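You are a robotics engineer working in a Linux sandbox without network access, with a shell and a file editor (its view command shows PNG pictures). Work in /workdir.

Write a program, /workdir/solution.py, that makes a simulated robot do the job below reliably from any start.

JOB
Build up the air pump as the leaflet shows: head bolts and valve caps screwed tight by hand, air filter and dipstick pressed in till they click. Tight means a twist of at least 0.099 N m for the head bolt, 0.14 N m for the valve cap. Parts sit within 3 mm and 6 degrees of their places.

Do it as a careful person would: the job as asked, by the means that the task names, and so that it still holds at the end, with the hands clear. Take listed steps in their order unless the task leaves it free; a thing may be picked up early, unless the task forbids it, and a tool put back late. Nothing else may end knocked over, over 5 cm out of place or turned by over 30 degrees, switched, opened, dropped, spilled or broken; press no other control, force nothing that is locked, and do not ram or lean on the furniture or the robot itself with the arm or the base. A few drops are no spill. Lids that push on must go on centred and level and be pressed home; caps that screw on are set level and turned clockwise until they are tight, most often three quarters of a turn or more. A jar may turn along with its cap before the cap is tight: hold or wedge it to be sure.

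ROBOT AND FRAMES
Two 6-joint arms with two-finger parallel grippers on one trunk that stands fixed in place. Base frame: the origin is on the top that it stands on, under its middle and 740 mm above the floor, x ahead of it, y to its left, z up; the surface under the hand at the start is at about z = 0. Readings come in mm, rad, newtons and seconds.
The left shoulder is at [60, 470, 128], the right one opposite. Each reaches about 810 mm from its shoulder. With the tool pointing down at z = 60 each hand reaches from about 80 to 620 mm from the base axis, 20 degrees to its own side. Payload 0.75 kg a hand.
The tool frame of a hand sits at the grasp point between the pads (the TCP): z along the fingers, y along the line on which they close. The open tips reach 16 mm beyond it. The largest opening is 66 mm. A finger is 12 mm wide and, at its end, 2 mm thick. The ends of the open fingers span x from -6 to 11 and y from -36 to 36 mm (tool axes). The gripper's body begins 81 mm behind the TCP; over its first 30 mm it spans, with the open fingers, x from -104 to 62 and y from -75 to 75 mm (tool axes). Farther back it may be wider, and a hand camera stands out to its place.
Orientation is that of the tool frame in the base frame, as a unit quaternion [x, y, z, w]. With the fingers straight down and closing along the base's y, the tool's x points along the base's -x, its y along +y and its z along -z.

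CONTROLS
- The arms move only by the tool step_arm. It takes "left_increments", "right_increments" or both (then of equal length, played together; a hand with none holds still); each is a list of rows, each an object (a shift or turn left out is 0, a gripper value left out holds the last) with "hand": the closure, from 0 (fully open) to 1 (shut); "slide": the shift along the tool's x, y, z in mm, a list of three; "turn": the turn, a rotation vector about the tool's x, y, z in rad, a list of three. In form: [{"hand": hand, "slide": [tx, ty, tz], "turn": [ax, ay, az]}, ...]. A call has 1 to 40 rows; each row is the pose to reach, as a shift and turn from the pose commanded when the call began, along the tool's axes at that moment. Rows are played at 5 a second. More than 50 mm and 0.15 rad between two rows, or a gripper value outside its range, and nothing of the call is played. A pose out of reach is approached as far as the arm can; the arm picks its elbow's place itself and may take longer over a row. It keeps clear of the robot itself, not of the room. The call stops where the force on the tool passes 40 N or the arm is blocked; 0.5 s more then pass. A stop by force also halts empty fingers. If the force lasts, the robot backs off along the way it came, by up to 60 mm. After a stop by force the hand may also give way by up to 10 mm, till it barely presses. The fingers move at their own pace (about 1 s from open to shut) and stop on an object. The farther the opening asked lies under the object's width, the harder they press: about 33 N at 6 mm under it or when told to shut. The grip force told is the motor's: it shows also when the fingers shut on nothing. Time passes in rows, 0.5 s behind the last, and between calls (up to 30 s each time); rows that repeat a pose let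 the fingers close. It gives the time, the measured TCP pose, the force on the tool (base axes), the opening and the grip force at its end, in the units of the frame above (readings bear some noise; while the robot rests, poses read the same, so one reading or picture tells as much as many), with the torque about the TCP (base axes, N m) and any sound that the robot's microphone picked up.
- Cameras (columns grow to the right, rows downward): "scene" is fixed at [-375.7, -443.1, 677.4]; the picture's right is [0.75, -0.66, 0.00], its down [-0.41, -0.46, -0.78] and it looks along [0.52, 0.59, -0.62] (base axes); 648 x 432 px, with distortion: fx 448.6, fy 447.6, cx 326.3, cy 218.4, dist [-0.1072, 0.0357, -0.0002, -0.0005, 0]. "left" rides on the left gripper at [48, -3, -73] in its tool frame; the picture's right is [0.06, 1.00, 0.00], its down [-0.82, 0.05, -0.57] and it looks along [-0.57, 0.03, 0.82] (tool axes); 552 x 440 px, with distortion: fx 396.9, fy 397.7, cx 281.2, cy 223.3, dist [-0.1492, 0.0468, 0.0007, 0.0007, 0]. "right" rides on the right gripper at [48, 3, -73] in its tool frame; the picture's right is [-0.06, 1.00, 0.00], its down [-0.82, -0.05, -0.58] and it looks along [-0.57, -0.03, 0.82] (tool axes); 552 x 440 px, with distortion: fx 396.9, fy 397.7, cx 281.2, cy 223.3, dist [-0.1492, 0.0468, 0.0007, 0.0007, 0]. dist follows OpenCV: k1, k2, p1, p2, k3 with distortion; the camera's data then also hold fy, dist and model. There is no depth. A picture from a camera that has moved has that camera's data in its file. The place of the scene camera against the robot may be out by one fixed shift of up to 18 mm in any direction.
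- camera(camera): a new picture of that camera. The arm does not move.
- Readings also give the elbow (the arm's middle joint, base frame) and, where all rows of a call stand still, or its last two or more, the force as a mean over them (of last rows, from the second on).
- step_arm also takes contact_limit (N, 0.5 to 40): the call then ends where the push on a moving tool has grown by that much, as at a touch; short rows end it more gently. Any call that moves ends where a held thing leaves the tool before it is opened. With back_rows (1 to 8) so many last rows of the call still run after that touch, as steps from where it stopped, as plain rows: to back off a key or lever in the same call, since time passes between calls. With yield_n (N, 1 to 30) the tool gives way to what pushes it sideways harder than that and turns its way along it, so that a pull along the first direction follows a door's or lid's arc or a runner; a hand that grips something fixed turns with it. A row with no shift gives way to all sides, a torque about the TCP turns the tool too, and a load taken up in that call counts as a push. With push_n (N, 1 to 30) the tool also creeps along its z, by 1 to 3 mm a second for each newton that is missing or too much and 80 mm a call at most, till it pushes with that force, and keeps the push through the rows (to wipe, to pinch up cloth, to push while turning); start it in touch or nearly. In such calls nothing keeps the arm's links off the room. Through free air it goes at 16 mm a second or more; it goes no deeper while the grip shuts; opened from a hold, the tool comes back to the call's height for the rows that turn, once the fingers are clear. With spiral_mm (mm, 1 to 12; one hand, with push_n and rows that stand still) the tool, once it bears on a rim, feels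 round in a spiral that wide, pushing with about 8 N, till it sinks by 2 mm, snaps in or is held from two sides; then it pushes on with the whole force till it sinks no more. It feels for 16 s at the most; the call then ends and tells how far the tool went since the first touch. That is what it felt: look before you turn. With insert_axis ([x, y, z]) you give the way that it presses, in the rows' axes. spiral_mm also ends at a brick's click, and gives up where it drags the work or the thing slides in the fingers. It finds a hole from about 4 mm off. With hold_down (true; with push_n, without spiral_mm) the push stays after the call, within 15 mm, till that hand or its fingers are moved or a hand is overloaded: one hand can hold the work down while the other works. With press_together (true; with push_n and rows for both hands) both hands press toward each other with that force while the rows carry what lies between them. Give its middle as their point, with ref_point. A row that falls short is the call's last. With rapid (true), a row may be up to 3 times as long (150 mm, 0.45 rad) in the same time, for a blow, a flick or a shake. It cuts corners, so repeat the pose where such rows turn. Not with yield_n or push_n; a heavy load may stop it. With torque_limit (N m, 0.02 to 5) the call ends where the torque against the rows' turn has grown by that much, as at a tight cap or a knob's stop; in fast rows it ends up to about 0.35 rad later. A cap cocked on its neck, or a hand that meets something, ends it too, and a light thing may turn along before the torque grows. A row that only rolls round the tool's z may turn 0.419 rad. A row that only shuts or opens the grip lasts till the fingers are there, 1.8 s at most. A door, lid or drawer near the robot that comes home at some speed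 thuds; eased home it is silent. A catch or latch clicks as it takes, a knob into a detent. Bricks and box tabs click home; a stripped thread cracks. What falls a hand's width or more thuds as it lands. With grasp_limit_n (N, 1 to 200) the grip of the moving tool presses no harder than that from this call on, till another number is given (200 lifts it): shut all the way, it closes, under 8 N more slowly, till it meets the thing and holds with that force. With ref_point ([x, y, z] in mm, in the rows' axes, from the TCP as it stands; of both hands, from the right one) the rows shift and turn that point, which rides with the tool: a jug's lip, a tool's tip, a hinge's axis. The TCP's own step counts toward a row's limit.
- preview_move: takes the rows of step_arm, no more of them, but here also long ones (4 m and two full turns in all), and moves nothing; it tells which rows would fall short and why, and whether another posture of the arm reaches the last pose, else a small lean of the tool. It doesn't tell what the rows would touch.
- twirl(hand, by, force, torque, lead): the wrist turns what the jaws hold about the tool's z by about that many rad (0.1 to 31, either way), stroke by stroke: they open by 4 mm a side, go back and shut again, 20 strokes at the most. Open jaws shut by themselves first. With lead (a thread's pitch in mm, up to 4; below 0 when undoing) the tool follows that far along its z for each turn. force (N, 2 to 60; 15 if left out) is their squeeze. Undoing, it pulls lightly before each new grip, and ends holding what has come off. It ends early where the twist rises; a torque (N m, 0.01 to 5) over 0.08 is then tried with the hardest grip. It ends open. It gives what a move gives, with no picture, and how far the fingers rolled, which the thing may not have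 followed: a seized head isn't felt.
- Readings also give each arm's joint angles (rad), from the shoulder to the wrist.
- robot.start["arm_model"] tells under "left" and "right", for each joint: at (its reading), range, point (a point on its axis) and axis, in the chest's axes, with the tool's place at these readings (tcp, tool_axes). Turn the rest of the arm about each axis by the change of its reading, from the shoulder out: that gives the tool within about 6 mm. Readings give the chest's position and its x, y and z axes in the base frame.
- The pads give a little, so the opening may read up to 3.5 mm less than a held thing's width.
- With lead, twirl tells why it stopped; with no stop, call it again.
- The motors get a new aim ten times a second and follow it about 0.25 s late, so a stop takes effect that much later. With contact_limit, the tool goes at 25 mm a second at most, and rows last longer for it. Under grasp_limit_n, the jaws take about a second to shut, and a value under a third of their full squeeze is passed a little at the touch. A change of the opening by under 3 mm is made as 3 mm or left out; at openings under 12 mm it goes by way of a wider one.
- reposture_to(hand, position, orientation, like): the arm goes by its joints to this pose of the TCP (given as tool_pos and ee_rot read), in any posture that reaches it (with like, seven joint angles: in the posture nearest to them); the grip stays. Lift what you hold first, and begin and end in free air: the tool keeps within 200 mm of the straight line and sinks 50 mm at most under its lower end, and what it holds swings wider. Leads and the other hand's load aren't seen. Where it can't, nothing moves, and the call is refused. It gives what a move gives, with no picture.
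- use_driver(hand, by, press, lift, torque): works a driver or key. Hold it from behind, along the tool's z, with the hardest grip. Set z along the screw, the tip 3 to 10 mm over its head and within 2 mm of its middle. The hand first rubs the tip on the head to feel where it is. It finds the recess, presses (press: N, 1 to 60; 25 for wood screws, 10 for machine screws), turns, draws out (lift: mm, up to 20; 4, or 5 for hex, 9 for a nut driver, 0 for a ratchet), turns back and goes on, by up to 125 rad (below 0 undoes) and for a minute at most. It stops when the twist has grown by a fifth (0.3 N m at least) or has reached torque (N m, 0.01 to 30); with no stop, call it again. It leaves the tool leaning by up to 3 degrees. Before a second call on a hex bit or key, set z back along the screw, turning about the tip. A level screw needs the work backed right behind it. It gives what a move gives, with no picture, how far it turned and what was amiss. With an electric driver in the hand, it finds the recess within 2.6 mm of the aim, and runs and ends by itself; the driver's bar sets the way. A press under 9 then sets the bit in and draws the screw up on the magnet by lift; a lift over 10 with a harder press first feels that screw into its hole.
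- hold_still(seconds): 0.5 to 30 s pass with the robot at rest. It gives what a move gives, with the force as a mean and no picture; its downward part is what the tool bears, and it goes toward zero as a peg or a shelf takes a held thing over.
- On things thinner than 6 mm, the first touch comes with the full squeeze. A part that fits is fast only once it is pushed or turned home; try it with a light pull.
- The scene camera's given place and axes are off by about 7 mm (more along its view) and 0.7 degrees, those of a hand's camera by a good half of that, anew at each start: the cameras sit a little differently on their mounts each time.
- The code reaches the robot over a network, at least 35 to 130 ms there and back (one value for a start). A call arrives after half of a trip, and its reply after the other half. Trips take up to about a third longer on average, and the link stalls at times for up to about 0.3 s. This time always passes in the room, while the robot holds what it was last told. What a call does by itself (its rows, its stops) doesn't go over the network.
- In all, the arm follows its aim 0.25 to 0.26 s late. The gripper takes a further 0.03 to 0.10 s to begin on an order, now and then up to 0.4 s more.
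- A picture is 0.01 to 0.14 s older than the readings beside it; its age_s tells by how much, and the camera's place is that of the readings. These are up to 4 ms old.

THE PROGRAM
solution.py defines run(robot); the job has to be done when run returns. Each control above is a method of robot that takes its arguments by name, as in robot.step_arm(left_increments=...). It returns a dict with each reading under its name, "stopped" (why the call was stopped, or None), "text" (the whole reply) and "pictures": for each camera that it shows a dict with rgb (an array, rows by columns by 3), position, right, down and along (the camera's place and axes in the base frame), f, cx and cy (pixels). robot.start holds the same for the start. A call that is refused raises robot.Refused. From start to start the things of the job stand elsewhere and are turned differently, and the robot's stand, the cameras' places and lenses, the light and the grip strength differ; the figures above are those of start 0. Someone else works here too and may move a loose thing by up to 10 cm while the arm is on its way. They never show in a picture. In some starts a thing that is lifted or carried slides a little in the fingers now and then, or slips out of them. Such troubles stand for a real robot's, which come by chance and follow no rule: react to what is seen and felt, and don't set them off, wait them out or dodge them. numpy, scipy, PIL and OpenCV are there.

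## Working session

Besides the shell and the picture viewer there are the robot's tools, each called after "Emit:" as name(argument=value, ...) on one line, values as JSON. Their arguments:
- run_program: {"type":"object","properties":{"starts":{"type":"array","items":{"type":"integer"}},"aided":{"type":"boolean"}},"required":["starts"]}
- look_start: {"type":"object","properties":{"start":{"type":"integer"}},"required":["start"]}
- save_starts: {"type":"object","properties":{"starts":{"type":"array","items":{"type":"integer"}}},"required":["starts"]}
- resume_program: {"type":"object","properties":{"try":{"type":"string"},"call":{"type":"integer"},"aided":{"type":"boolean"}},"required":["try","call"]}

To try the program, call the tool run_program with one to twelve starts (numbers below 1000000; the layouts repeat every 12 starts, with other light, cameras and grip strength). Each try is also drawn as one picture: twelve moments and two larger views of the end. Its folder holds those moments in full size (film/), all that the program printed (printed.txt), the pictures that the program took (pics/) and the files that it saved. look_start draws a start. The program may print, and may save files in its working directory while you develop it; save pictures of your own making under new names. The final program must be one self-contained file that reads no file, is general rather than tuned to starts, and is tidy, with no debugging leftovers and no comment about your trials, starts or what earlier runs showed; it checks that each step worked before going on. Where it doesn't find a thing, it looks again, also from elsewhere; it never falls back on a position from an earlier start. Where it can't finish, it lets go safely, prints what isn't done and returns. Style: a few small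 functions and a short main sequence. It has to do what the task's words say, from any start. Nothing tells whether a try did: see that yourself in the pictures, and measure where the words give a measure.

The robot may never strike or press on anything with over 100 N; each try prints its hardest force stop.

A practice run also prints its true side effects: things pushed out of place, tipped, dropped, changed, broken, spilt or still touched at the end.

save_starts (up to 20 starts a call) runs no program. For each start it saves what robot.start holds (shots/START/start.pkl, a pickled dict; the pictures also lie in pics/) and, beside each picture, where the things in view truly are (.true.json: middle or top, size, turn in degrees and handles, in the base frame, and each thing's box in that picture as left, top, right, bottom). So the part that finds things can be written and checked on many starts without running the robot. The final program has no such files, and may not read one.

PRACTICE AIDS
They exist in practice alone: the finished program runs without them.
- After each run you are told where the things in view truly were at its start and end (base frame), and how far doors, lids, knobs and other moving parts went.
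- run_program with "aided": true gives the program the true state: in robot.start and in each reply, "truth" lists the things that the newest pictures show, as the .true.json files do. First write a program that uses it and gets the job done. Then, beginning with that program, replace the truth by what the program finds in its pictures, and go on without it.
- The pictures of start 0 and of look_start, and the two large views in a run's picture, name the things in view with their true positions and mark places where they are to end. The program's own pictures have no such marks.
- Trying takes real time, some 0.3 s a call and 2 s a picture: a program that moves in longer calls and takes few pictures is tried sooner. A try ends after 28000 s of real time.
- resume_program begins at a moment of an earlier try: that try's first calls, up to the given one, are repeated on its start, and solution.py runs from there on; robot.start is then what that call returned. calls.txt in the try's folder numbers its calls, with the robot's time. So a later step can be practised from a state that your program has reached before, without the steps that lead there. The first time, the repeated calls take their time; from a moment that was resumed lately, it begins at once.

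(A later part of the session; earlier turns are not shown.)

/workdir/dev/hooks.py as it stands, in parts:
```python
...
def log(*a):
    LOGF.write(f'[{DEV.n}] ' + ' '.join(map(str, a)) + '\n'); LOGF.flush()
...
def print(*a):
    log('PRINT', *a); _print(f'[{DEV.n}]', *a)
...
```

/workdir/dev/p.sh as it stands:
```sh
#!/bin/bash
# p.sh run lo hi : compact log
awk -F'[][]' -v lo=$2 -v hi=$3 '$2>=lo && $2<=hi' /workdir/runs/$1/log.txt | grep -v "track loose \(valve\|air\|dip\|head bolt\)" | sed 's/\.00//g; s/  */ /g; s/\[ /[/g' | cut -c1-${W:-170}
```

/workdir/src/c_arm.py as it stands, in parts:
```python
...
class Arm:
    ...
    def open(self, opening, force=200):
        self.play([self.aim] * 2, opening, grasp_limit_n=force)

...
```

```bash
cd /workdir && W=150 dev/p.sh 051_start46 364 556 | grep -v "TRUE \(piston\|crank\)" | cut -c1-150
```

```text
[364] track held barrel 0.67 moved [-0.01 0.25 0.04] at [2.95 0.08 45.83] r[-126.99 -127.10 0.61]
[364] track loose crankcase 0.73 moved [-0.01 -0.07 -0.02] at [154.95 54.36 0.03] r[-0.01 -0.03 0.37]
[364] TRUE cylinder barrel [154.0, 50.0, 127.0] -90.0 0 believed [array([153.94, 54.78, 124.60])]
[365] l 3 barrel [-1.41 -0.45 100.77] z [0.49 -0.34] yaw -90 lag [0.65 0.95 2.59] F [-1 2 -4] M -0 w 57.7 32.9
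[366] l 3 barrel [-1.32 -1.42 101.64] z [0.49 -0.01] yaw -90 lag [1.10 1.88 4.99] F [1 -3 -3] M 0.03 w 57.7 33.6
[367] l 3 barrel [0.12 0.36 102.67] z [0.16 -0.49] yaw -89 lag [0.40 1.18 6.99] F [-0 -1 -5] M 0.02 w 57.7 32.6
[368] l 3 barrel [0.02 0.46 105.27] z [0.16 -0.49] yaw -89 lag [0.44 1.17 7.40] F [0 -0 -5] M 0.04 w 57.7 32.4
[369] l 3 barrel [0.75 0.35 108.33] z [-0.24 -0.24] yaw -89 lag [-0.01 1.10 7.31] F [1 -2 -4] M 0 w 57.7 33.4
[370] l 1 barrel [0.22 -0.01 110.11] z [-0.07 0.08] yaw -90 lag [0.18 1.20 6.38] F [0 -2 -3] M -0 w 57.7 32.7
[371] l 3 barrel [-1.48 4.55 110.16] z [-0.07 0.41] yaw -90 lag [1.57 1.45 -0.18] F [1 -7 -1] M 0.02 w 57.7 32.8
[372] l 2 barrel [-1.42 7.44 110.10] z [0.09 -0.09] yaw -90 lag [2.46 1.84 -0.20] F [1 -6 -2] M -0.01 w 57.7 32.9
[373] l 1 barrel [-0.94 7.71 110.28] z [0.09 0.08] yaw -89 lag [2.92 2.58 -0.47] F [1 -7 -1] M 0.03 w 57.7 33.1
[374] l 1 barrel [-0.34 8.84 110.29] z [0.09 -0.08] yaw -89 lag [2.94 2.44 -0.66] F [1 -7 -2] M 0.03 w 57.7 32.6
[375] l 3 barrel [0.36 9.65 107.39] z [0.09 -0.08] yaw -89 lag [-0.66 -0.77 0.90] F [1 -5 -0] M -0.01 w 57.7 33.2
[376] l 3 barrel [1.15 10.23 103.88] z [0.09 0.08] yaw -89 lag [-1.53 -1.69 2.40] F [0 -3 -1] M 0.01 w 57.7 32.6
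[377] l 3 barrel [2.31 10.85 103.99] z [-0.24 -0.08] yaw -89 lag [-2.98 -2.81 0.30] F [0 0 -1] M 0.03 w 57.7 33.2
[378] l 4 barrel [1.48 9.16 103.67] z [-0.31 0.17] yaw -89 lag [-3.22 -2.26 -1.40] F [0 -0 -1] M -0.02 w 57.7 33.8
[379] l 3 barrel [0.73 9.73 99.90] z [0 -0.16] yaw -89 lag [-3.34 -2.61 0.40] F [-0 4 -3] M -0.02 w 57.7 32.8
[380] l 3 barrel [0.90 9.50 99.21] z [-0.08 -0.24] yaw -89 lag [-3.72 -2.55 -0.50] F [0 0 0] M -0.01 w 57.7 33.4
[381] l 2 barrel [0.87 8.20 99.09] z [-0.16 0] yaw -90 lag [-3.96 -1.53 -1.30] F [2 -4 6] M 0 w 57.7 32.9
[382] l 2 barrel [0.79 8.21 99.07] z [-0.07 0.24] yaw -89 lag [-4.27 -1.41 -2.09] F [1 -4 5] M -0.03 w 57.7 32.9
[383] l 2 barrel [0.68 7.88 98.96] z [-0.07 0.40] yaw -89 lag [-4.46 -0.97 -2.76] F [1 -2 8] M -0.01 w 57.7 32.6
[384] l 2 barrel [0.75 7.82 98.95] z [-0.15 0.49] yaw -89 lag [-4.69 -0.58 -3.43] F [1 -2 8] M -0.02 w 57.7 33.3
[385] l 2 barrel [0.75 7.82 98.95] z [-0.15 0.49] yaw -89 lag [-4.94 -0.19 -4.08] F [2 -4 8] M 0.03 w 57.7 33.0
[386] l 2 barrel [0.62 7.92 98.95] z [0.02 0.48] yaw -90 lag [-5.18 0.11 -4.74] F [1 -1 5] M 0.02 w 57.7 32.8
[387] l 2 barrel [0.45 9.01 98.97] z [0.09 0.24] yaw -89 lag [-5.30 -0.45 -5.40] F [1 -1 6] M 0.01 w 57.7 33.2
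[388] l 1 barrel [1.22 9.85 99.06] z [0.02 0.32] yaw -90 lag [-0.70 -0.90 -0.10] F [1 -6 -0] M -0.02 w 57.7 32.5
[389] l 3 barrel [1.80 10.42 109.54] z [0.02 0.32] yaw -90 lag [-1.30 -1.50 1.40] F [-0 0 -4] M -0.02 w 57.7 33.4
[391] l 3 barrel [2.39 1.49 148.95] z [0.09 -0.09] yaw -89 lag [-2.41 -1.45 -1.91] F [-2 6 -4] M -0.01 w 57.7 32.5
[392] track held barrel 0.67 moved [0 -0.16 -0.02] at [2.79 0.09 45.85] r[-127.08 -127.20 0.41]
[392] track loose crankcase 0.82 moved [-0.06 -0.02 -0.04] at [154.94 54.37 0.02] r[-0.01 -0.04 0.38]
[392] track on piston 0.44 moved [-0.01 0.01 -0.01] at [-0.35 0.23 65.27] r[0.15 0.34 -179.80]
[392] TRUE cylinder barrel [158.0, 52.0, 177.0] -90.0 0 believed [array([157.58, 56.64, 174.36])]
[393] l 3 barrel [2.02 -0.99 140.67] z [-0.23 0.43] yaw -89 lag [-0.50 1.72 -1.36] F [-0 -0 0] M 0.01 w 57.7 32.7
[394] l 3 barrel [0.83 -0.66 132.96] z [-0.23 0.43] yaw -89 lag [-0.26 1.71 -0.73] F [0 -1 1] M 0.04 w 57.7 32.8
[395] l 3 barrel [-0.22 -0.49 130.29] z [0.09 0.10] yaw -89 lag [0.29 1.91 -2.02] F [1 -1 0] M 0 w 57.7 33.5
[396] l 3 barrel [-0.42 -0.28 127.19] z [0.09 0.10] yaw -89 lag [0.47 1.82 -1.92] F [0 -1 -0] M -0.01 w 57.7 33.3
[397] l 3 barrel [-0.32 -0.57 123.79] z [0.09 0.10] yaw -89 lag [0.47 2.10 -1.53] F [1 -0 0] M 0.02 w 57.7 32.8
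[398] l 1 barrel [-0.47 -0.07 121.41] z [0.16 -0.15] yaw -90 lag [0.60 1.96 -0.12] F [0 -1 0] M -0.01 w 57.7 33.4
[399] track held barrel 0.69 moved [0.01 0.01 -0.01] at [2.80 0.09 45.86] r[-127.07 -127.21 0.43]
[399] track loose crankcase 0.76 moved [-0.12 0.23 -0.11] at [154.92 54.40 0.01] r[-0.01 -0.03 0.39]
[399] TRUE cylinder barrel [155.0, 51.0, 149.0] -90.0 0 believed [array([154.60, 55.39, 146.20])]
[400] l 3 barrel [-0.40 -0.18 115.14] z [0.06 -0.04] yaw -90 lag [0.15 0.72 -1.23] F [0 0 -0] M 0.04 w 57.7 32.7
[401] l 3 barrel [-0.30 -0.76 110.63] z [0.06 -0.04] yaw -90 lag [0.14 1.33 -1.59] F [1 -1 1] M 0.02 w 57.7 33.1
[402] l 3 barrel [-0.60 -0.05 107.33] z [0.06 -0.04] yaw -90 lag [0.46 0.94 -1.34] F [-1 -1 0] M 0.02 w 57.7 34.0
[403] l 3 barrel [-0.40 -0.24 104.83] z [0.06 -0.04] yaw -90 lag [0.47 1.16 -1.84] F [-0 -0 -1] M 0.01 w 57.7 32.9
[404] l 2 barrel [-0.50 -0.03 102.73] z [0.06 -0.04] yaw -90 lag [0.65 0.97 -1.77] F [0 -1 0] M 0.01 w 57.7 32.9
[405] track held barrel 0.67 moved [-0.01 0.07 0.03] at [2.87 0.09 45.83] r[-127.04 -127.18 0.47]
[405] track loose crankcase 0.71 moved [0.02 -0.05 -0.05] at [154.92 54.39 0.01] r[-0.01 -0.03 0.39]
[405] TRUE cylinder barrel [155.0, 51.0, 130.0] -90.0 0 believed [array([154.60, 55.72, 127.59])]
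[406] l 1 barrel [0.29 -0.12 101.73] z [-0.09 -0.08] yaw -90 lag [-0.44 0.84 0.85] F [-1 5 -3] M -0.02 w 57.7 33.3
[407] l 3 barrel [-0.11 -0.91 100.23] z [-0.09 -0.08] yaw -90 lag [-0.02 1.66 0.35] F [0 0 -1] M 0.03 w 57.7 32.8
[408] l 1 barrel [-0.74 -0.40 98.83] z [0.07 -0.09] yaw -89 lag [0.51 1.58 1.75] F [2 -5 -2] M 0.01 w 57.7 32.9
[409] l 3 barrel [-0.74 -0.30 97.23] z [0.07 -0.09] yaw -89 lag [0.80 1.60 1.36] F [1 -4 -0] M 0 w 57.7 33.1
[410] l 3 barrel [-0.68 -1.08 95.10] z [-0 0.16] yaw -89 lag [1.08 2.26 1.46] F [-0 0 -1] M 0.02 w 57.7 32.8
[411] l 3 barrel [-0.51 -0.41 93.71] z [-0.09 0.08] yaw -89 lag [1.24 2.10 0.85] F [2 -4 -0] M -0.03 w 57.7 32.8
[412] l 3 barrel [-0.78 -0.37 92.70] z [-0 0.16] yaw -89 lag [1.64 2.08 -0.15] F [-0 -1 1] M 0.02 w 57.7 32.8
[413] l 3 barrel [-0.78 -0.17 91.20] z [-0 0.16] yaw -89 lag [1.96 1.90 -0.65] F [0 -1 0] M 0 w 57.7 32.2
[414] l 3 barrel [-0.67 -0.46 89] z [-0 0.16] yaw -90 lag [2.19 2.15 -0.45] F [-0 -1 -0] M 0 w 57.7 33.2
[415] l 3 barrel [-0.77 -0.48 86.88] z [0 0.32] yaw -90 lag [2.55 2.13 -0.35] F [-0 -2 1] M 0.02 w 57.7 33.0
[416] l 3 barrel [-0.47 -0.58 85.08] z [0 0.32] yaw -90 lag [2.58 2.26 -0.56] F [0 -2 -0] M -0.02 w 57.7 33.1
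[417] l 3 barrel [-0.73 -0.44 81.62] z [0.07 -0.09] yaw -89 lag [2.92 2.56 0.94] F [-0 0 -1] M -0.01 w 57.7 33.4
[418] l 3 barrel [-0.73 -0.44 81.32] z [0.07 -0.09] yaw -89 lag [3.19 2.70 -0.76] F [0 -2 -0] M 0 w 57.7 32.6
[419] l 3 barrel [-0.59 -0.34 78.74] z [0.15 -0.34] yaw -89 lag [3.26 2.95 -0.16] F [-0 0 -1] M 0.01 w 57.7 33.7
[420] l 3 barrel [-0.06 -0.46 76.22] z [-0.01 -0.17] yaw -89 lag [3.01 3.11 0.35] F [-1 -3 0] M 0.02 w 57.7 33.0
[421] l 3 barrel [0.38 -0.49 74] z [-0.17 -0.01] yaw -90 lag [2.72 3.19 0.55] F [0 -3 0] M 0.05 w 57.7 33.0
[422] l 3 barrel [0.44 -0.34 72.50] z [-0.25 0.07] yaw -90 lag [2.70 3.13 0.05] F [-0 -2 -1] M 0.01 w 57.7 33.0
[423] l 3 barrel [0.54 -0.44 71.10] z [-0.25 0.07] yaw -90 lag [2.57 3.26 -0.55] F [-0 -3 1] M 0 w 57.7 33.6
[424] l 3 barrel [0.17 -0.26 68.99] z [0.08 0.23] yaw -89 lag [2.58 3.05 -0.45] F [0 -2 1] M 0 w 57.7 33.0
[425] l 3 barrel [0.37 -0.56 67.39] z [0.08 0.23] yaw -89 lag [2.35 3.28 -0.86] F [0 -3 1] M -0.02 w 57.7 33.1
[426] l 3 barrel [0.47 -0.35 65.89] z [0.08 0.23] yaw -89 lag [2.15 3.19 -1.36] F [-1 -4 1] M 0 w 57.7 33.3
[427] l 3 barrel [0.65 -0.58 62.80] z [-0.01 0.15] yaw -90 lag [1.90 3.48 -0.26] F [0 -1 1] M -0.02 w 57.7 32.8
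[428] l 3 barrel [0.05 -0.90 61.98] z [-0 0.31] yaw -90 lag [2.26 3.82 -1.47] F [-0 -1 2] M 0.04 w 57.7 32.9
[429] l 3 barrel [0.16 -0.97 60.50] z [-0.01 0.15] yaw -90 lag [2.16 4.31 -1.97] F [0 -4 1] M -0.08 w 57.7 33.4
[430] l 3 barrel [0.13 -0.70 59] z [-0.09 0.07] yaw -90 lag [2.27 4.50 -2.47] F [0 -3 2] M -0.04 w 57.7 32.9
[431] l 3 barrel [-0.34 -0.66 58.29] z [-0.01 0.15] yaw -90 lag [2.70 4.65 -3.78] F [0 -4 9] M -0.03 w 57.7 33.3
[432] l 3 barrel [-0.31 -0.83 58.19] z [0.08 0.22] yaw -90 lag [2.65 4.95 -5.68] F [0 -3 12] M -0.04 w 57.7 32.9
[433] l 3 barrel [-0.24 -0.89 58.18] z [-0 0.31] yaw -90 lag [2.66 5.22 -7.68] F [0 -2 14] M -0.02 w 57.7 32.5
[434] l 1 barrel [0.05 -1.50 60.38] z [-0 0.31] yaw -90 lag [-0.30 0.60 -2.20] F [-1 2 -4] M -0.04 w 57.7 33.2
[435] track held barrel 0.66 moved [-0.01 0.16 0.06] at [3.02 0.08 45.77] r[-126.90 -127.02 0.77]
[435] track loose crankcase 0.90 moved [0.05 -0.11 0.03] at [154.93 54.34 0.01] r[-0.01 -0.03 0.40]
[435] TRUE cylinder barrel [155.0, 50.0, 88.0] -90.0 0 believed [array([155.10, 54.19, 85.42])]
[436] l 3 barrel [-0.17 -0.75 65.47] z [0.10 -0.26] yaw -90 lag [0.29 0.74 4.95] F [1 -2 -4] M -0.01 w 57.7 33.6
[437] l 3 barrel [-0.29 -0.38 73.65] z [0.10 -0.26] yaw -90 lag [0.36 0.73 6.76] F [-0 -1 -5] M 0 w 57.7 33.4
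[438] l 3 barrel [-0.20 -0.41 83.93] z [0.10 -0.26] yaw -90 lag [0.26 0.88 6.46] F [-0 -2 -5] M 0.03 w 57.7 32.8
[439] l 3 barrel [-0.52 -0.56 94] z [0.11 -0.10] yaw -90 lag [0.52 1.06 6.37] F [1 0 -5] M 0.03 w 57.7 33.2
[440] l 3 barrel [-0.62 0.35 99.30] z [0.10 -0.26] yaw -90 lag [0.76 0.48 7.07] F [1 -0 -5] M -0.01 w 57.7 33.1
[441] l 3 barrel [0.63 -0.32 104.26] z [-0.38 0.07] yaw -89 lag [0.07 0.90 5.95] F [-0 -1 -5] M -0.01 w 57.7 33.3
[442] l 3 barrel [0.40 -0.29 106.65] z [-0.46 0.15] yaw -89 lag [0.27 0.81 6.55] F [-0 -0 -5] M 0 w 57.7 33.4
[443] l 3 barrel [-0.78 -0.34 110.45] z [-0.22 0.07] yaw -90 lag [1.33 0.88 5.30] F [-0 0 -4] M -0 w 57.7 33.0
[444] l 3 barrel [-1.02 5.41 110.11] z [-0.05 0.39] yaw -90 lag [0.74 0.50 -0.02] F [1 -6 -1] M -0.02 w 57.7 32.9
[445] l 1 barrel [-1.71 8.07 110.36] z [0.19 -0.18] yaw -90 lag [1.99 0.58 -0.31] F [0 -4 -3] M -0.02 w 57.7 32.9
[446] l 1 barrel [-0.50 8.63 110.46] z [0.27 -0.26] yaw -89 lag [1.81 0.84 -0.65] F [1 -6 -2] M 0.01 w 57.7 32.9
[447] l 3 barrel [0.07 8.56 109.96] z [0.19 -0.18] yaw -89 lag [-0.42 0.15 -1.50] F [2 -5 -2] M 0.02 w 57.7 33.4
[448] l 3 barrel [1.60 8.38 106.03] z [-0.21 0.08] yaw -90 lag [-1.69 0.31 0.41] F [1 -7 -2] M 0.01 w 57.7 32.4
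[449] l 3 barrel [0.77 8.45 104.82] z [-0.05 0.24] yaw -90 lag [-1.71 0.30 -0.39] F [1 -3 -2] M 0.03 w 57.7 32.2
[450] l 3 barrel [0.95 8.46 103.42] z [-0.05 0.23] yaw -89 lag [-2.19 0.40 -1] F [0 1 -1] M 0 w 57.7 33.4
[451] l 3 barrel [0.95 8.36 102.92] z [-0.05 0.23] yaw -89 lag [-2.59 0.59 -2.50] F [-0 -1 0] M -0.02 w 57.7 32.6
[452] l 3 barrel [0.86 8.97 100.42] z [-0.05 0.23] yaw -89 lag [-2.89 0.14 -2] F [0 -1 -0] M 0.01 w 57.7 33.7
[453] l 3 barrel [0.66 8.37 99.33] z [-0.05 0.23] yaw -89 lag [-3.03 0.66 -2.91] F [0 -1 0] M 0.02 w 57.7 33.1
[454] l 2 barrel [0.67 7.94 99.11] z [-0.05 0.40] yaw -90 lag [-3.25 1.11 -3.74] F [1 0 9] M -0.02 w 57.7 33.1
[455] l 2 barrel [0.67 7.94 99.11] z [-0.05 0.40] yaw -90 lag [-3.48 1.46 -4.56] F [-0 0 5] M 0 w 57.7 32.6
[456] l 2 barrel [0.66 7.94 99.01] z [-0.05 0.40] yaw -89 lag [-3.71 1.81 -5.28] F [1 -2 10] M 0 w 57.7 33.1
[457] l 1 barrel [1.43 7.77 99.31] z [-0.12 0.48] yaw -90 lag [-0.70 0.10 -0.30] F [0 -1 -5] M 0.04 w 57.7 32.7
[458] l 3 barrel [1.75 9.31 108.80] z [-0.04 0.40] yaw -90 lag [-1.10 -1.40 2.20] F [0 -2 -5] M 0.02 w 57.7 33.1
[460] l 3 barrel [1.60 -1 149.36] z [-0.04 0.72] yaw -89 lag [-1.53 0.40 -2.39] F [-1 5 -5] M 0 w 57.7 32.7
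[461] track held barrel 0.66 moved [-0 -0.03 -0.06] at [3 0.08 45.83] r[-126.88 -127.02 0.77]
[461] track loose crankcase 0.82 moved [0.03 0.36 -0.05] at [154.93 54.40 0] r[-0.01 -0.03 0.41]
[461] track on piston 0.48 moved [0.02 0.04 -0.01] at [-0.34 0.24 65.27] r[0.16 0.33 -179.79]
[461] TRUE cylinder barrel [157.0, 51.0, 177.0] -90.0 1 believed [array([156.99, 54.87, 174.62])]
[462] l 3 barrel [1.26 -1.78 141.85] z [-0.10 0.50] yaw -89 lag [-0.17 1.85 -2.22] F [0 -1 -0] M 0.02 w 57.7 33.0
[463] l 3 barrel [0.75 -0.89 133.69] z [-0.20 -0.07] yaw -89 lag [-0.13 2.19 -1.57] F [0 1 -0] M 0.02 w 57.7 32.7
[464] l 3 barrel [0.46 -0.04 129.10] z [-0.20 -0.23] yaw -89 lag [-0.05 1.88 -1.24] F [1 -2 -0] M 0 w 57.7 33.1
[465] l 3 barrel [-0.15 -0.35 126.09] z [-0.04 -0.07] yaw -90 lag [0.40 2.15 -1.24] F [-0 -1 0] M 0.02 w 57.7 33.3
[466] l 3 barrel [-0.14 0.07 122.29] z [-0.04 -0.07] yaw -90 lag [0.42 1.82 -0.44] F [-0 -2 -0] M -0.01 w 57.7 33.2
[467] track held barrel 0.68 moved [-0 -0.02 -0.01] at [2.97 0.07 45.85] r[-126.88 -127.04 0.73]
[467] track loose crankcase 0.81 moved [0.11 0.09 -0.07] at [154.93 54.41 -0.01] r[-0.02 -0.02 0.41]
[467] TRUE cylinder barrel [155.0, 51.0, 150.0] -90.0 0 believed [array([154.99, 55.54, 147.15])]
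[468] l 3 barrel [-0.14 -1.05 115.90] z [-0.02 0.26] yaw -90 lag [0.30 1.43 -1.42] F [0 0 0] M -0.04 w 57.7 32.7
[469] l 3 barrel [-0.29 -0.66 111.30] z [-0.10 0.18] yaw -89 lag [0.51 1.51 -1.98] F [0 -0 -0] M -0.06 w 57.7 33.2
[470] l 3 barrel [-0.44 0.43 107.21] z [-0.02 0.09] yaw -89 lag [0.67 0.69 -1.20] F [-0 -1 1] M -0.03 w 57.7 32.9
[471] l 3 barrel [-0.43 -0.86 104.51] z [-0.02 0.09] yaw -89 lag [0.80 1.85 -1.51] F [1 -0 0] M -0.01 w 57.7 33.1
[472] l 2 barrel [-0.34 -0.39 102.22] z [-0.11 0.02] yaw -90 lag [0.92 1.78 -0.92] F [1 -2 0] M 0.02 w 57.7 33.4
[473] track held barrel 0.66 moved [-0.02 0.08 0.03] at [3.05 0.05 45.82] r[-126.82 -127.01 0.77]
[473] track loose crankcase 0.73 moved [0.18 -0.02 -0.03] at [154.95 54.42 -0.01] r[-0.02 -0.02 0.40]
[473] TRUE cylinder barrel [155.0, 51.0, 130.0] -90.0 0 believed [array([154.97, 55.60, 127.71])]
[474] l 1 barrel [-1.30 -0.26 101.79] z [0.25 -0.22] yaw -90 lag [1.19 1.01 0.94] F [-2 5 -3] M 0.02 w 57.7 32.9
[475] l 1 barrel [-1 -0.87 102.20] z [0.25 -0.22] yaw -89 lag [1.45 1.68 0.55] F [0 0 -3] M 0.02 w 57.7 33.3
[476] l 1 barrel [-1.49 -0.35 100.19] z [0.25 -0.22] yaw -89 lag [2.32 1.62 2.55] F [1 -7 -2] M -0.02 w 57.7 32.9
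[477] l 1 barrel [-0.69 -0.55 100.10] z [0.25 -0.22] yaw -90 lag [2.20 1.94 2.65] F [1 -6 -2] M 0.01 w 57.7 32.9
[478] l 1 barrel [0.64 0.18 100.88] z [-0.16 -0.13] yaw -90 lag [1.39 1.39 1.86] F [2 -6 -1] M 0.02 w 57.7 32.8
[479] l 3 barrel [0.71 0.28 98.04] z [-0.23 0.28] yaw -90 lag [1.22 1.03 2.66] F [0 -7 0] M -0.02 w 57.7 32.7
[480] l 3 barrel [0.44 0.34 97.95] z [-0.15 0.19] yaw -89 lag [1.23 0.92 0.76] F [-2 2 -1] M -0.01 w 57.7 34.0
[481] l 3 barrel [0.24 0.24 97.65] z [-0.15 0.19] yaw -89 lag [1.38 0.89 -0.95] F [-0 1 2] M 0.01 w 57.7 32.7
[482] l 3 barrel [-0.61 -1.04 96.14] z [-0.07 0.43] yaw -90 lag [2.22 1.93 -1.45] F [0 -2 8] M -0.02 w 57.7 32.8
[483] l 3 barrel [-0.71 -1.14 96.04] z [-0.07 0.43] yaw -90 lag [2.57 2.35 -3.36] F [-1 -1 9] M -0.05 w 57.7 32.7
[484] l 3 barrel [-0.82 -1.14 96.03] z [-0.07 0.43] yaw -89 lag [2.97 2.74 -5.36] F [-1 -0 8] M -0 w 57.7 32.8
[485] l 3 barrel [-1.08 -1.23 95.92] z [0.02 0.68] yaw -89 lag [3.54 3.03 -7.27] F [-0 -3 14] M 0.01 w 57.7 33.4
[486] l 1 barrel [-1.02 -1.23 96.02] z [0.18 0.67] yaw -89 lag [-0.20 0 -0.10] F [0 1 -2] M 0.01 w 57.7 33.3
[487] track held barrel 0.67 moved [-0.01 0.01 -0.02] at [3.06 0.05 45.83] r[-126.80 -126.98 0.80]
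[487] track loose crankcase 0.75 moved [0.03 0.07 -0.02] at [154.95 54.45 -0.02] r[-0.02 -0.02 0.41]
[487] TRUE cylinder barrel [155.0, 50.0, 124.0] -90.0 1 believed [array([154.50, 54.93, 121.21])]
[488] l 3 barrel [-1.05 -1.69 100.31] z [0.19 0.64] yaw -89 lag [0.64 1.65 1.01] F [-0 0 -4] M 0.02 w 57.7 33.3
[489] l 3 barrel [-1.20 -0.47 103.83] z [0.26 0.23] yaw -89 lag [1.16 1.40 0.98] F [0 -0 -4] M -0.01 w 57.7 32.7
[490] l 3 barrel [-1.37 -0.41 105.33] z [0.34 0.15] yaw -89 lag [1.75 1.46 2.48] F [1 0 -4] M 0.01 w 57.7 33.2
[491] l 3 barrel [0.26 -0.66 110.53] z [-0.07 0.08] yaw -89 lag [1.02 1.80 0.28] F [-1 1 -4] M 0.01 w 57.7 33.5
[492] l 3 barrel [-1.45 5.70 107.62] z [0.09 -0.09] yaw -89 lag [1.42 0.51 2.53] F [2 -6 -1] M 0 w 57.7 32.7
[493] l 2 barrel [-0.72 6.77 109.40] z [-0.07 0.08] yaw -89 lag [1.77 1.66 2.39] F [1 -6 -2] M 0.01 w 57.7 32.8
[494] l 1 barrel [-0.39 9.04 109.71] z [0.01 -0.01] yaw -89 lag [1.92 0.97 2.51] F [1 -7 -1] M 0 w 57.7 32.7
[495] l 3 barrel [-0.05 9.81 109.11] z [0.09 -0.09] yaw -90 lag [-0.31 -0.70 -1.40] F [1 -5 0] M 0 w 57.7 32.9
[496] l 3 barrel [0.45 9.11 108.02] z [0.09 -0.09] yaw -90 lag [-0.84 -0.32 -2.30] F [-0 0 -1] M -0.01 w 57.7 33.0
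[497] l 3 barrel [0.62 8.75 107.51] z [0.01 -0.01] yaw -90 lag [-1.07 0.01 -3.80] F [-0 -0 -0] M 0.01 w 57.7 32.8
[498] l 3 barrel [0.26 9.86 103.63] z [0.09 -0.25] yaw -90 lag [-0.99 -0.89 -1.90] F [0 -2 0] M 0.03 w 57.7 33.0
[499] l 3 barrel [0.73 8.67 102.21] z [0.01 -0.01] yaw -90 lag [-1.41 -0.18 -2.49] F [0 -0 0] M 0.03 w 57.7 32.7
[500] l 3 barrel [0.72 8.78 99.92] z [0.01 -0.01] yaw -89 lag [-1.69 -0.25 -2.19] F [-1 1 -0] M -0.03 w 57.7 33.1
[501] l 3 barrel [0.62 8.88 98.92] z [0.01 -0.01] yaw -89 lag [-1.88 -0.34 -2.81] F [-1 -0 6] M 0 w 57.7 32.5
[502] l 1 barrel [0.69 8.72 98.91] z [-0.07 0.08] yaw -89 lag [-2.10 -0.24 -3.42] F [1 -1 6] M 0.02 w 57.7 33.1
[503] l 1 barrel [0.70 8.62 98.91] z [-0.07 0.08] yaw -89 lag [-2.34 -0.16 -4.03] F [1 -1 9] M 0 w 57.7 33.2
[504] l 1 barrel [0.74 8.36 98.90] z [0.01 0.16] yaw -90 lag [-2.68 0.08 -4.64] F [1 -0 11] M -0.02 w 57.7 32.9
[505] l 1 barrel [0.74 8.26 98.90] z [0.01 0.16] yaw -90 lag [-2.97 0.35 -5.25] F [0 0 11] M -0.02 w 57.7 33.2
[506] l 1 barrel [2 9.54 101.02] z [-0.07 -0.09] yaw -90 lag [-1.20 -1.10 -2.10] F [-0 0 -2] M -0.01 w 57.7 33.3
[507] l 3 barrel [2.03 9.18 109.81] z [0.01 -0.17] yaw -90 lag [-1.30 -0.70 1.10] F [-0 0 -5] M 0.02 w 57.7 33.4
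[509] l 3 barrel [2.63 -0.27 149.88] z [0 -0.01] yaw -90 lag [-2.68 0.15 -2.85] F [-0 5 -4] M -0.02 w 57.7 32.7
[510] track held barrel 0.67 moved [-0 -0.10 -0.01] at [2.97 0.04 45.84] r[-126.86 -127.02 0.68]
[510] track loose crankcase 0.82 moved [-0.34 0.03 -0.04] at [154.92 54.46 -0.02] r[-0.03 -0.02 0.43]
[510] track on piston 0.55 moved [0.01 -0.07 0.02] at [-0.34 0.20 65.28] r[0.17 0.35 -179.80]
[510] TRUE cylinder barrel [158.0, 51.0, 178.0] -90.0 0 believed [array([158.01, 55.63, 175.21])]
[511] l 3 barrel [0.45 -1.84 141.60] z [-0.21 0.44] yaw -90 lag [1.12 2.11 -1.40] F [0 -0 1] M 0.02 w 57.7 33.0
[512] l 3 barrel [0.19 -0.31 132.21] z [-0.13 0.19] yaw -90 lag [1.28 1.60 0.55] F [1 -2 0] M 0 w 57.7 33.0
[513] l 3 barrel [-0.57 -0.03 130.22] z [-0.05 0.11] yaw -90 lag [2.02 1.36 -1.14] F [1 -1 0] M 0.03 w 57.7 32.9
[514] l 3 barrel [-0.67 -0.12 127.42] z [-0.05 0.11] yaw -90 lag [2.34 1.42 -1.34] F [0 -1 1] M 0.04 w 57.7 33.2
[515] l 3 barrel [-0.66 -0.01 123.82] z [-0.05 0.11] yaw -90 lag [2.61 1.29 -0.74] F [0 -1 0] M 0.02 w 57.7 32.8
[516] l 1 barrel [-0.76 0.20 122.42] z [-0.05 0.11] yaw -90 lag [2.99 1.05 -0.36] F [-1 -2 0] M 0.03 w 57.7 33.0
[517] track held barrel 0.67 moved [-0 0.02 0] at [2.99 0.04 45.84] r[-126.84 -127.01 0.71]
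[517] track loose crankcase 0.78 moved [0.01 0.15 -0.06] at [154.92 54.46 -0.03] r[-0.02 -0.02 0.42]
[517] TRUE cylinder barrel [155.0, 52.0, 150.0] -90.0 0 believed [array([154.28, 56.10, 147.42])]
[518] l 3 barrel [-1.53 -0.54 115.41] z [0.20 -0.32] yaw -89 lag [0.97 1.59 -0.71] F [-1 0 1] M 0.02 w 57.7 33.4
[519] l 3 barrel [-0.34 -1.15 109.60] z [0.21 -0.16] yaw -89 lag [0.48 2.36 0.13] F [1 -1 0] M 0.02 w 57.7 33.1
[520] l 3 barrel [0.10 -0.63 105.90] z [0.04 -0.16] yaw -89 lag [0.17 2.44 0.84] F [1 -3 -1] M 0.01 w 57.7 33.1
[521] l 3 barrel [-0.30 0.08 102.80] z [0.04 -0.16] yaw -89 lag [0.55 2.01 0.94] F [0 -3 -1] M 0.03 w 57.7 32.8
[522] track held barrel 0.66 moved [-0.01 0.07 0.02] at [3.06 0.03 45.82] r[-126.81 -126.98 0.76]
[522] track loose crankcase 0.71 moved [0.06 -0.13 -0.02] at [154.93 54.44 -0.04] r[-0.02 -0.02 0.42]
[522] TRUE cylinder barrel [155.0, 51.0, 131.0] -90.0 0 believed [array([154.98, 55.65, 128.11])]
[523] l 1 barrel [-0.49 0.37 102.76] z [0.22 -0.22] yaw -89 lag [0.41 0.33 0.40] F [-1 -1 -2] M 0 w 57.7 33.2
[524] l 3 barrel [-0.13 -0.65 100.22] z [0.15 0.18] yaw -89 lag [0.19 1.02 0.90] F [1 -3 0] M -0.02 w 57.7 33.1
[525] l 3 barrel [-0.46 -0.70 96.91] z [0.07 0.27] yaw -89 lag [0.54 1.19 2.20] F [1 -2 2] M -0.03 w 57.7 33.4
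[526] l 3 barrel [-0.56 -0.80 96.81] z [0.07 0.27] yaw -89 lag [0.74 1.46 0.29] F [-0 -1 3] M 0.02 w 57.7 32.8
[527] l 3 barrel [-0.55 -0.69 95.71] z [0.07 0.27] yaw -89 lag [0.90 1.60 -0.61] F [0 -1 0] M -0.01 w 57.7 33.2
[528] l 3 barrel [-0.31 -0.26 94.52] z [-0.10 0.11] yaw -90 lag [0.97 1.47 -1.42] F [0 -2 0] M 0.01 w 57.7 32.9
[529] l 3 barrel [-0.01 -0.36 93.43] z [-0.10 0.11] yaw -90 lag [0.74 1.54 -2.32] F [0 -1 1] M -0.01 w 57.7 33.1
[530] l 3 barrel [-0.01 -0.45 91.03] z [-0.10 0.11] yaw -90 lag [0.77 1.66 -1.92] F [-0 -1 1] M 0 w 57.7 33.0
[531] l 3 barrel [-0.10 -0.54 88.53] z [-0.10 0.11] yaw -90 lag [0.90 1.84 -1.42] F [0 -2 0] M -0.01 w 57.7 32.9
[532] l 3 barrel [-0.19 -0.31 87.14] z [-0.10 -0.06] yaw -90 lag [1.04 1.88 -2.02] F [0 -1 0] M 0.02 w 57.7 33.0
[533] l 3 barrel [-0.23 -0.46 84.64] z [-0.18 0.03] yaw -90 lag [1.17 2.02 -1.52] F [0 -2 1] M -0.02 w 57.7 32.9
[534] l 3 barrel [-0.12 -0.59 82.52] z [-0.18 0.19] yaw -90 lag [1.13 2.14 -1.42] F [0 -3 1] M -0.01 w 57.7 33.1
[535] l 3 barrel [-0.23 -0.42 80.84] z [0.07 0.10] yaw -89 lag [1.09 2.18 -1.72] F [-1 -2 1] M -0.03 w 57.7 32.8
[536] l 3 barrel [-0.33 -0.51 79.04] z [0.07 0.10] yaw -89 lag [1.17 2.34 -1.93] F [1 -4 1] M -0 w 57.7 33.2
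[537] l 3 barrel [-0.43 -0.31 77.94] z [0.07 0.10] yaw -89 lag [1.29 2.26 -2.83] F [0 -2 1] M -0 w 57.7 32.8
[538] l 3 barrel [-0.19 -0.44 75.15] z [0.15 0.02] yaw -89 lag [1.08 2.46 -2.03] F [-0 -2 1] M -0.02 w 57.7 32.6
[539] l 3 barrel [-0.24 -0.33 73.65] z [-0.02 0.02] yaw -90 lag [1.23 2.46 -2.53] F [-0 -3 1] M -0.01 w 57.7 33.1
[540] l 3 barrel [-0.34 -0.42 71.55] z [-0.02 0.02] yaw -90 lag [1.34 2.60 -2.43] F [-0 -2 1] M 0.07 w 57.7 32.9
[541] l 3 barrel [-0.14 -0.42 68.95] z [-0.02 0.02] yaw -90 lag [1.20 2.69 -1.83] F [0 -3 1] M 0 w 57.7 32.6
[542] l 3 barrel [-0.14 -0.41 67.45] z [-0.02 0.02] yaw -90 lag [1.21 2.78 -2.33] F [0 -2 0] M 0.01 w 57.7 33.6
[543] l 3 barrel [0.07 -0.41 65.56] z [-0.02 0.02] yaw -90 lag [1.02 2.87 -2.43] F [-0 -2 0] M 0.01 w 57.7 33.2
[544] l 3 barrel [-0.23 -0.10 64.16] z [-0.02 0.02] yaw -90 lag [1.32 2.66 -3.03] F [0 -3 1] M 0 w 57.7 33.3
[545] l 3 barrel [-0.16 -0.43 62.16] z [-0.10 -0.06] yaw -89 lag [1.33 3.05 -3.03] F [-1 -2 2] M -0.04 w 57.7 33.0
[546] l 3 barrel [-0.12 -0.96 59.98] z [-0.02 -0.14] yaw -90 lag [1.26 3.78 -2.83] F [1 -4 1] M -0.10 w 57.7 33.0
[547] l 3 barrel [-0.06 -0.85 58.26] z [-0.10 0.10] yaw -90 lag [1.27 3.95 -3.13] F [0 -5 10] M -0.05 w 57.7 33.2
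[548] l 3 barrel [-0.12 -0.91 58.25] z [-0.01 0.18] yaw -90 lag [1.30 4.28 -5.13] F [1 -2 11] M -0.08 w 57.7 32.9
[549] l 3 barrel [-0.13 -1.04 58.14] z [-0.01 0.35] yaw -90 lag [1.31 4.62 -7.03] F [-0 -2 12] M -0.05 w 57.7 32.6
[550] l 1 barrel [-0.06 -1.61 58.23] z [-0.09 0.43] yaw -90 lag [0 0.50 -0.10] F [0 0 -3] M 0.01 w 57.7 32.5
[551] track held barrel 0.66 moved [0.01 0.19 0.08] at [3.25 0.04 45.74] r[-126.66 -126.81 1.11]
[551] track loose crankcase 0.85 moved [-0.04 0.02 -0.01] at [154.92 54.45 -0.04] r[-0.02 -0.01 0.42]
[551] TRUE cylinder barrel [155.0, 50.0, 86.0] -90.0 0 believed [array([155.07, 54.32, 83.32])]
[552] l 1 tcp [-0.18 -3.47 104.27] z [0.05 -1.55] yaw -90 lag [0.22 0.90 -0.13] F [1 -4 -0] M -0.01 w 57.7 32.9
[553] l 2 tcp [0.02 -3.87 104.16] z [0.12 -1.79] yaw -90 lag [0.02 1.30 -0.03] F [1 -5 -0] M -0.02 w 66.1 0.1
[554] l 6 tcp [-0.35 -3.78 137.91] z [0.04 -1.39] yaw -90 lag [0.32 1.10 1.17] F [-0 -0 -4] M 0.04 w 66.1 0.1
[555] track loose crankcase 0.81 moved [0.07 -0.04 0.06] at [154.94 54.46 -0.03] r[-0.03 -0.01 0.41]
[555] track on barrel 0.78 moved [0.15 -0.22 0.05] at [0.14 -0.20 58.04] r[0.02 0.01 -0.13]
[555] SITS barrel True [0.14 -0.20 0.04] 0.0
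[555] TRUTH barrel [([155.0, 50.0, 86.0], -90.0, 0, [58.0, 114.0])]
[555] === step 4 fit_head () clock 653 real 421 cpu 15
```

```bash
cd /workdir && grep -h "SITS piston T\|SITS piston F" runs/04[26]_start*/log.txt | cut -c1-80 | head -30
cat > /tmp/tries.py <<'EOF'
import sys,re,glob,collections
# count check_hold looks per insert (4 per try)
for pre in sys.argv[1:]:
    tot=collections.defaultdict(list)
    for f in sorted(glob.glob(f'/workdir/runs/{pre}_*/log.txt')):
        step=None;n=0;last=None
        for l in open(f):
            m=re.match(r'\[(\d+)\] === step (\d+) (\w+)',l)
            if m:
                if step and n: tot[step].append(n)
                step=m[3];n=0
            elif 'track held' in l: n+=1
        if step and n: tot[step].append(n)
    for k,v in tot.items(): print(pre,k,collections.Counter(v).most_common())
EOF
cp /tmp/tries.py dev/tries.py; python3 dev/tries.py 042 046
```

```text
[198] SITS piston True [-0.58 -0.10  0.28] 0.1
[201] SITS piston True [-0.32 -0.17  0.21] 0.0
[196] SITS piston True [ 0.54 -0.00  0.20] 0.1
[200] SITS piston True [-0.40  0.28  0.19] 0.2
[196] SITS piston True [-0.45 -0.14  0.32] 0.1
[197] SITS piston True [-0.32 -0.23  0.39] 0.1
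[193] SITS piston True [-0.44 -0.08  0.47] 0.5
[314] SITS piston True [-0.43 -0.11  0.35] 0.3
[198] SITS piston True [ 0.46 -0.20  0.39] 0.1
[316] SITS piston True [-0.23 -0.26  0.53] 0.2
[198] SITS piston True [-0.23 -0.30  0.37] 0.2
[201] SITS piston True [-0.26  0.65  0.44] 0.1
[315] SITS piston True [ 0.48 -0.23  0.42] 0.1
[193] SITS piston True [0.53 0.14 0.47] 0.0
[202] SITS piston True [ 0.60 -0.14  0.46] 0.1
[225] SITS piston True [ 0.37 -0.12  0.21] 0.2
[234] SITS piston True [-0.07 -0.01  0.45] 0.1
[196] SITS piston True [ 0.10 -0.02  0.45] 0.0
[194] SITS piston True [ 0.36 -0.08  0.54] 0.1
[193] SITS piston True [-0.34  0.07  0.42] 0.1
[197] SITS piston True [ 0.47 -0.08  0.41] 0.1
[199] SITS piston True [-0.44  0.30  0.44] 0.3
[198] SITS piston True [-0.32  0.15  0.53] 0.3
[194] SITS piston True [0.39 0.32 0.83] 0.1
042 fit_piston [(4, 12)]
042 start_pin [(4, 9), (8, 2)]
042 fit_barrel [(4, 10), (8, 1)]
042 fit_head [(4, 9), (8, 1), (12, 1)]
042 set_bolt [(4, 29), (8, 7), (12, 1), (16, 1)]
042 fit_valve [(4, 15), (5, 1)]
042 fit_spring [(4, 14), (5, 2)]
042 set_cap [(4, 13), (8, 3)]
042 fit_filter [(4, 6), (8, 2)]
042 fit_dipstick [(4, 8)]
046 fit_piston [(4, 10), (8, 2)]
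046 start_pin [(4, 12)]
046 fit_barrel [(4, 9), (136, 2), (102, 1)]
046 fit_head [(4, 7), (8, 1), (25, 1)]
046 set_bolt [(4, 25), (8, 2), (39, 1), (5, 1), (22, 1), (68, 1)]
046 fit_valve [(4, 10), (9, 1), (21, 1)]
046 fit_spring [(4, 11), (5, 1)]
046 set_cap [(4, 9), (8, 3)]
046 fit_filter [(4, 4), (8, 2)]
046 fit_dipstick [(4, 6)]
```

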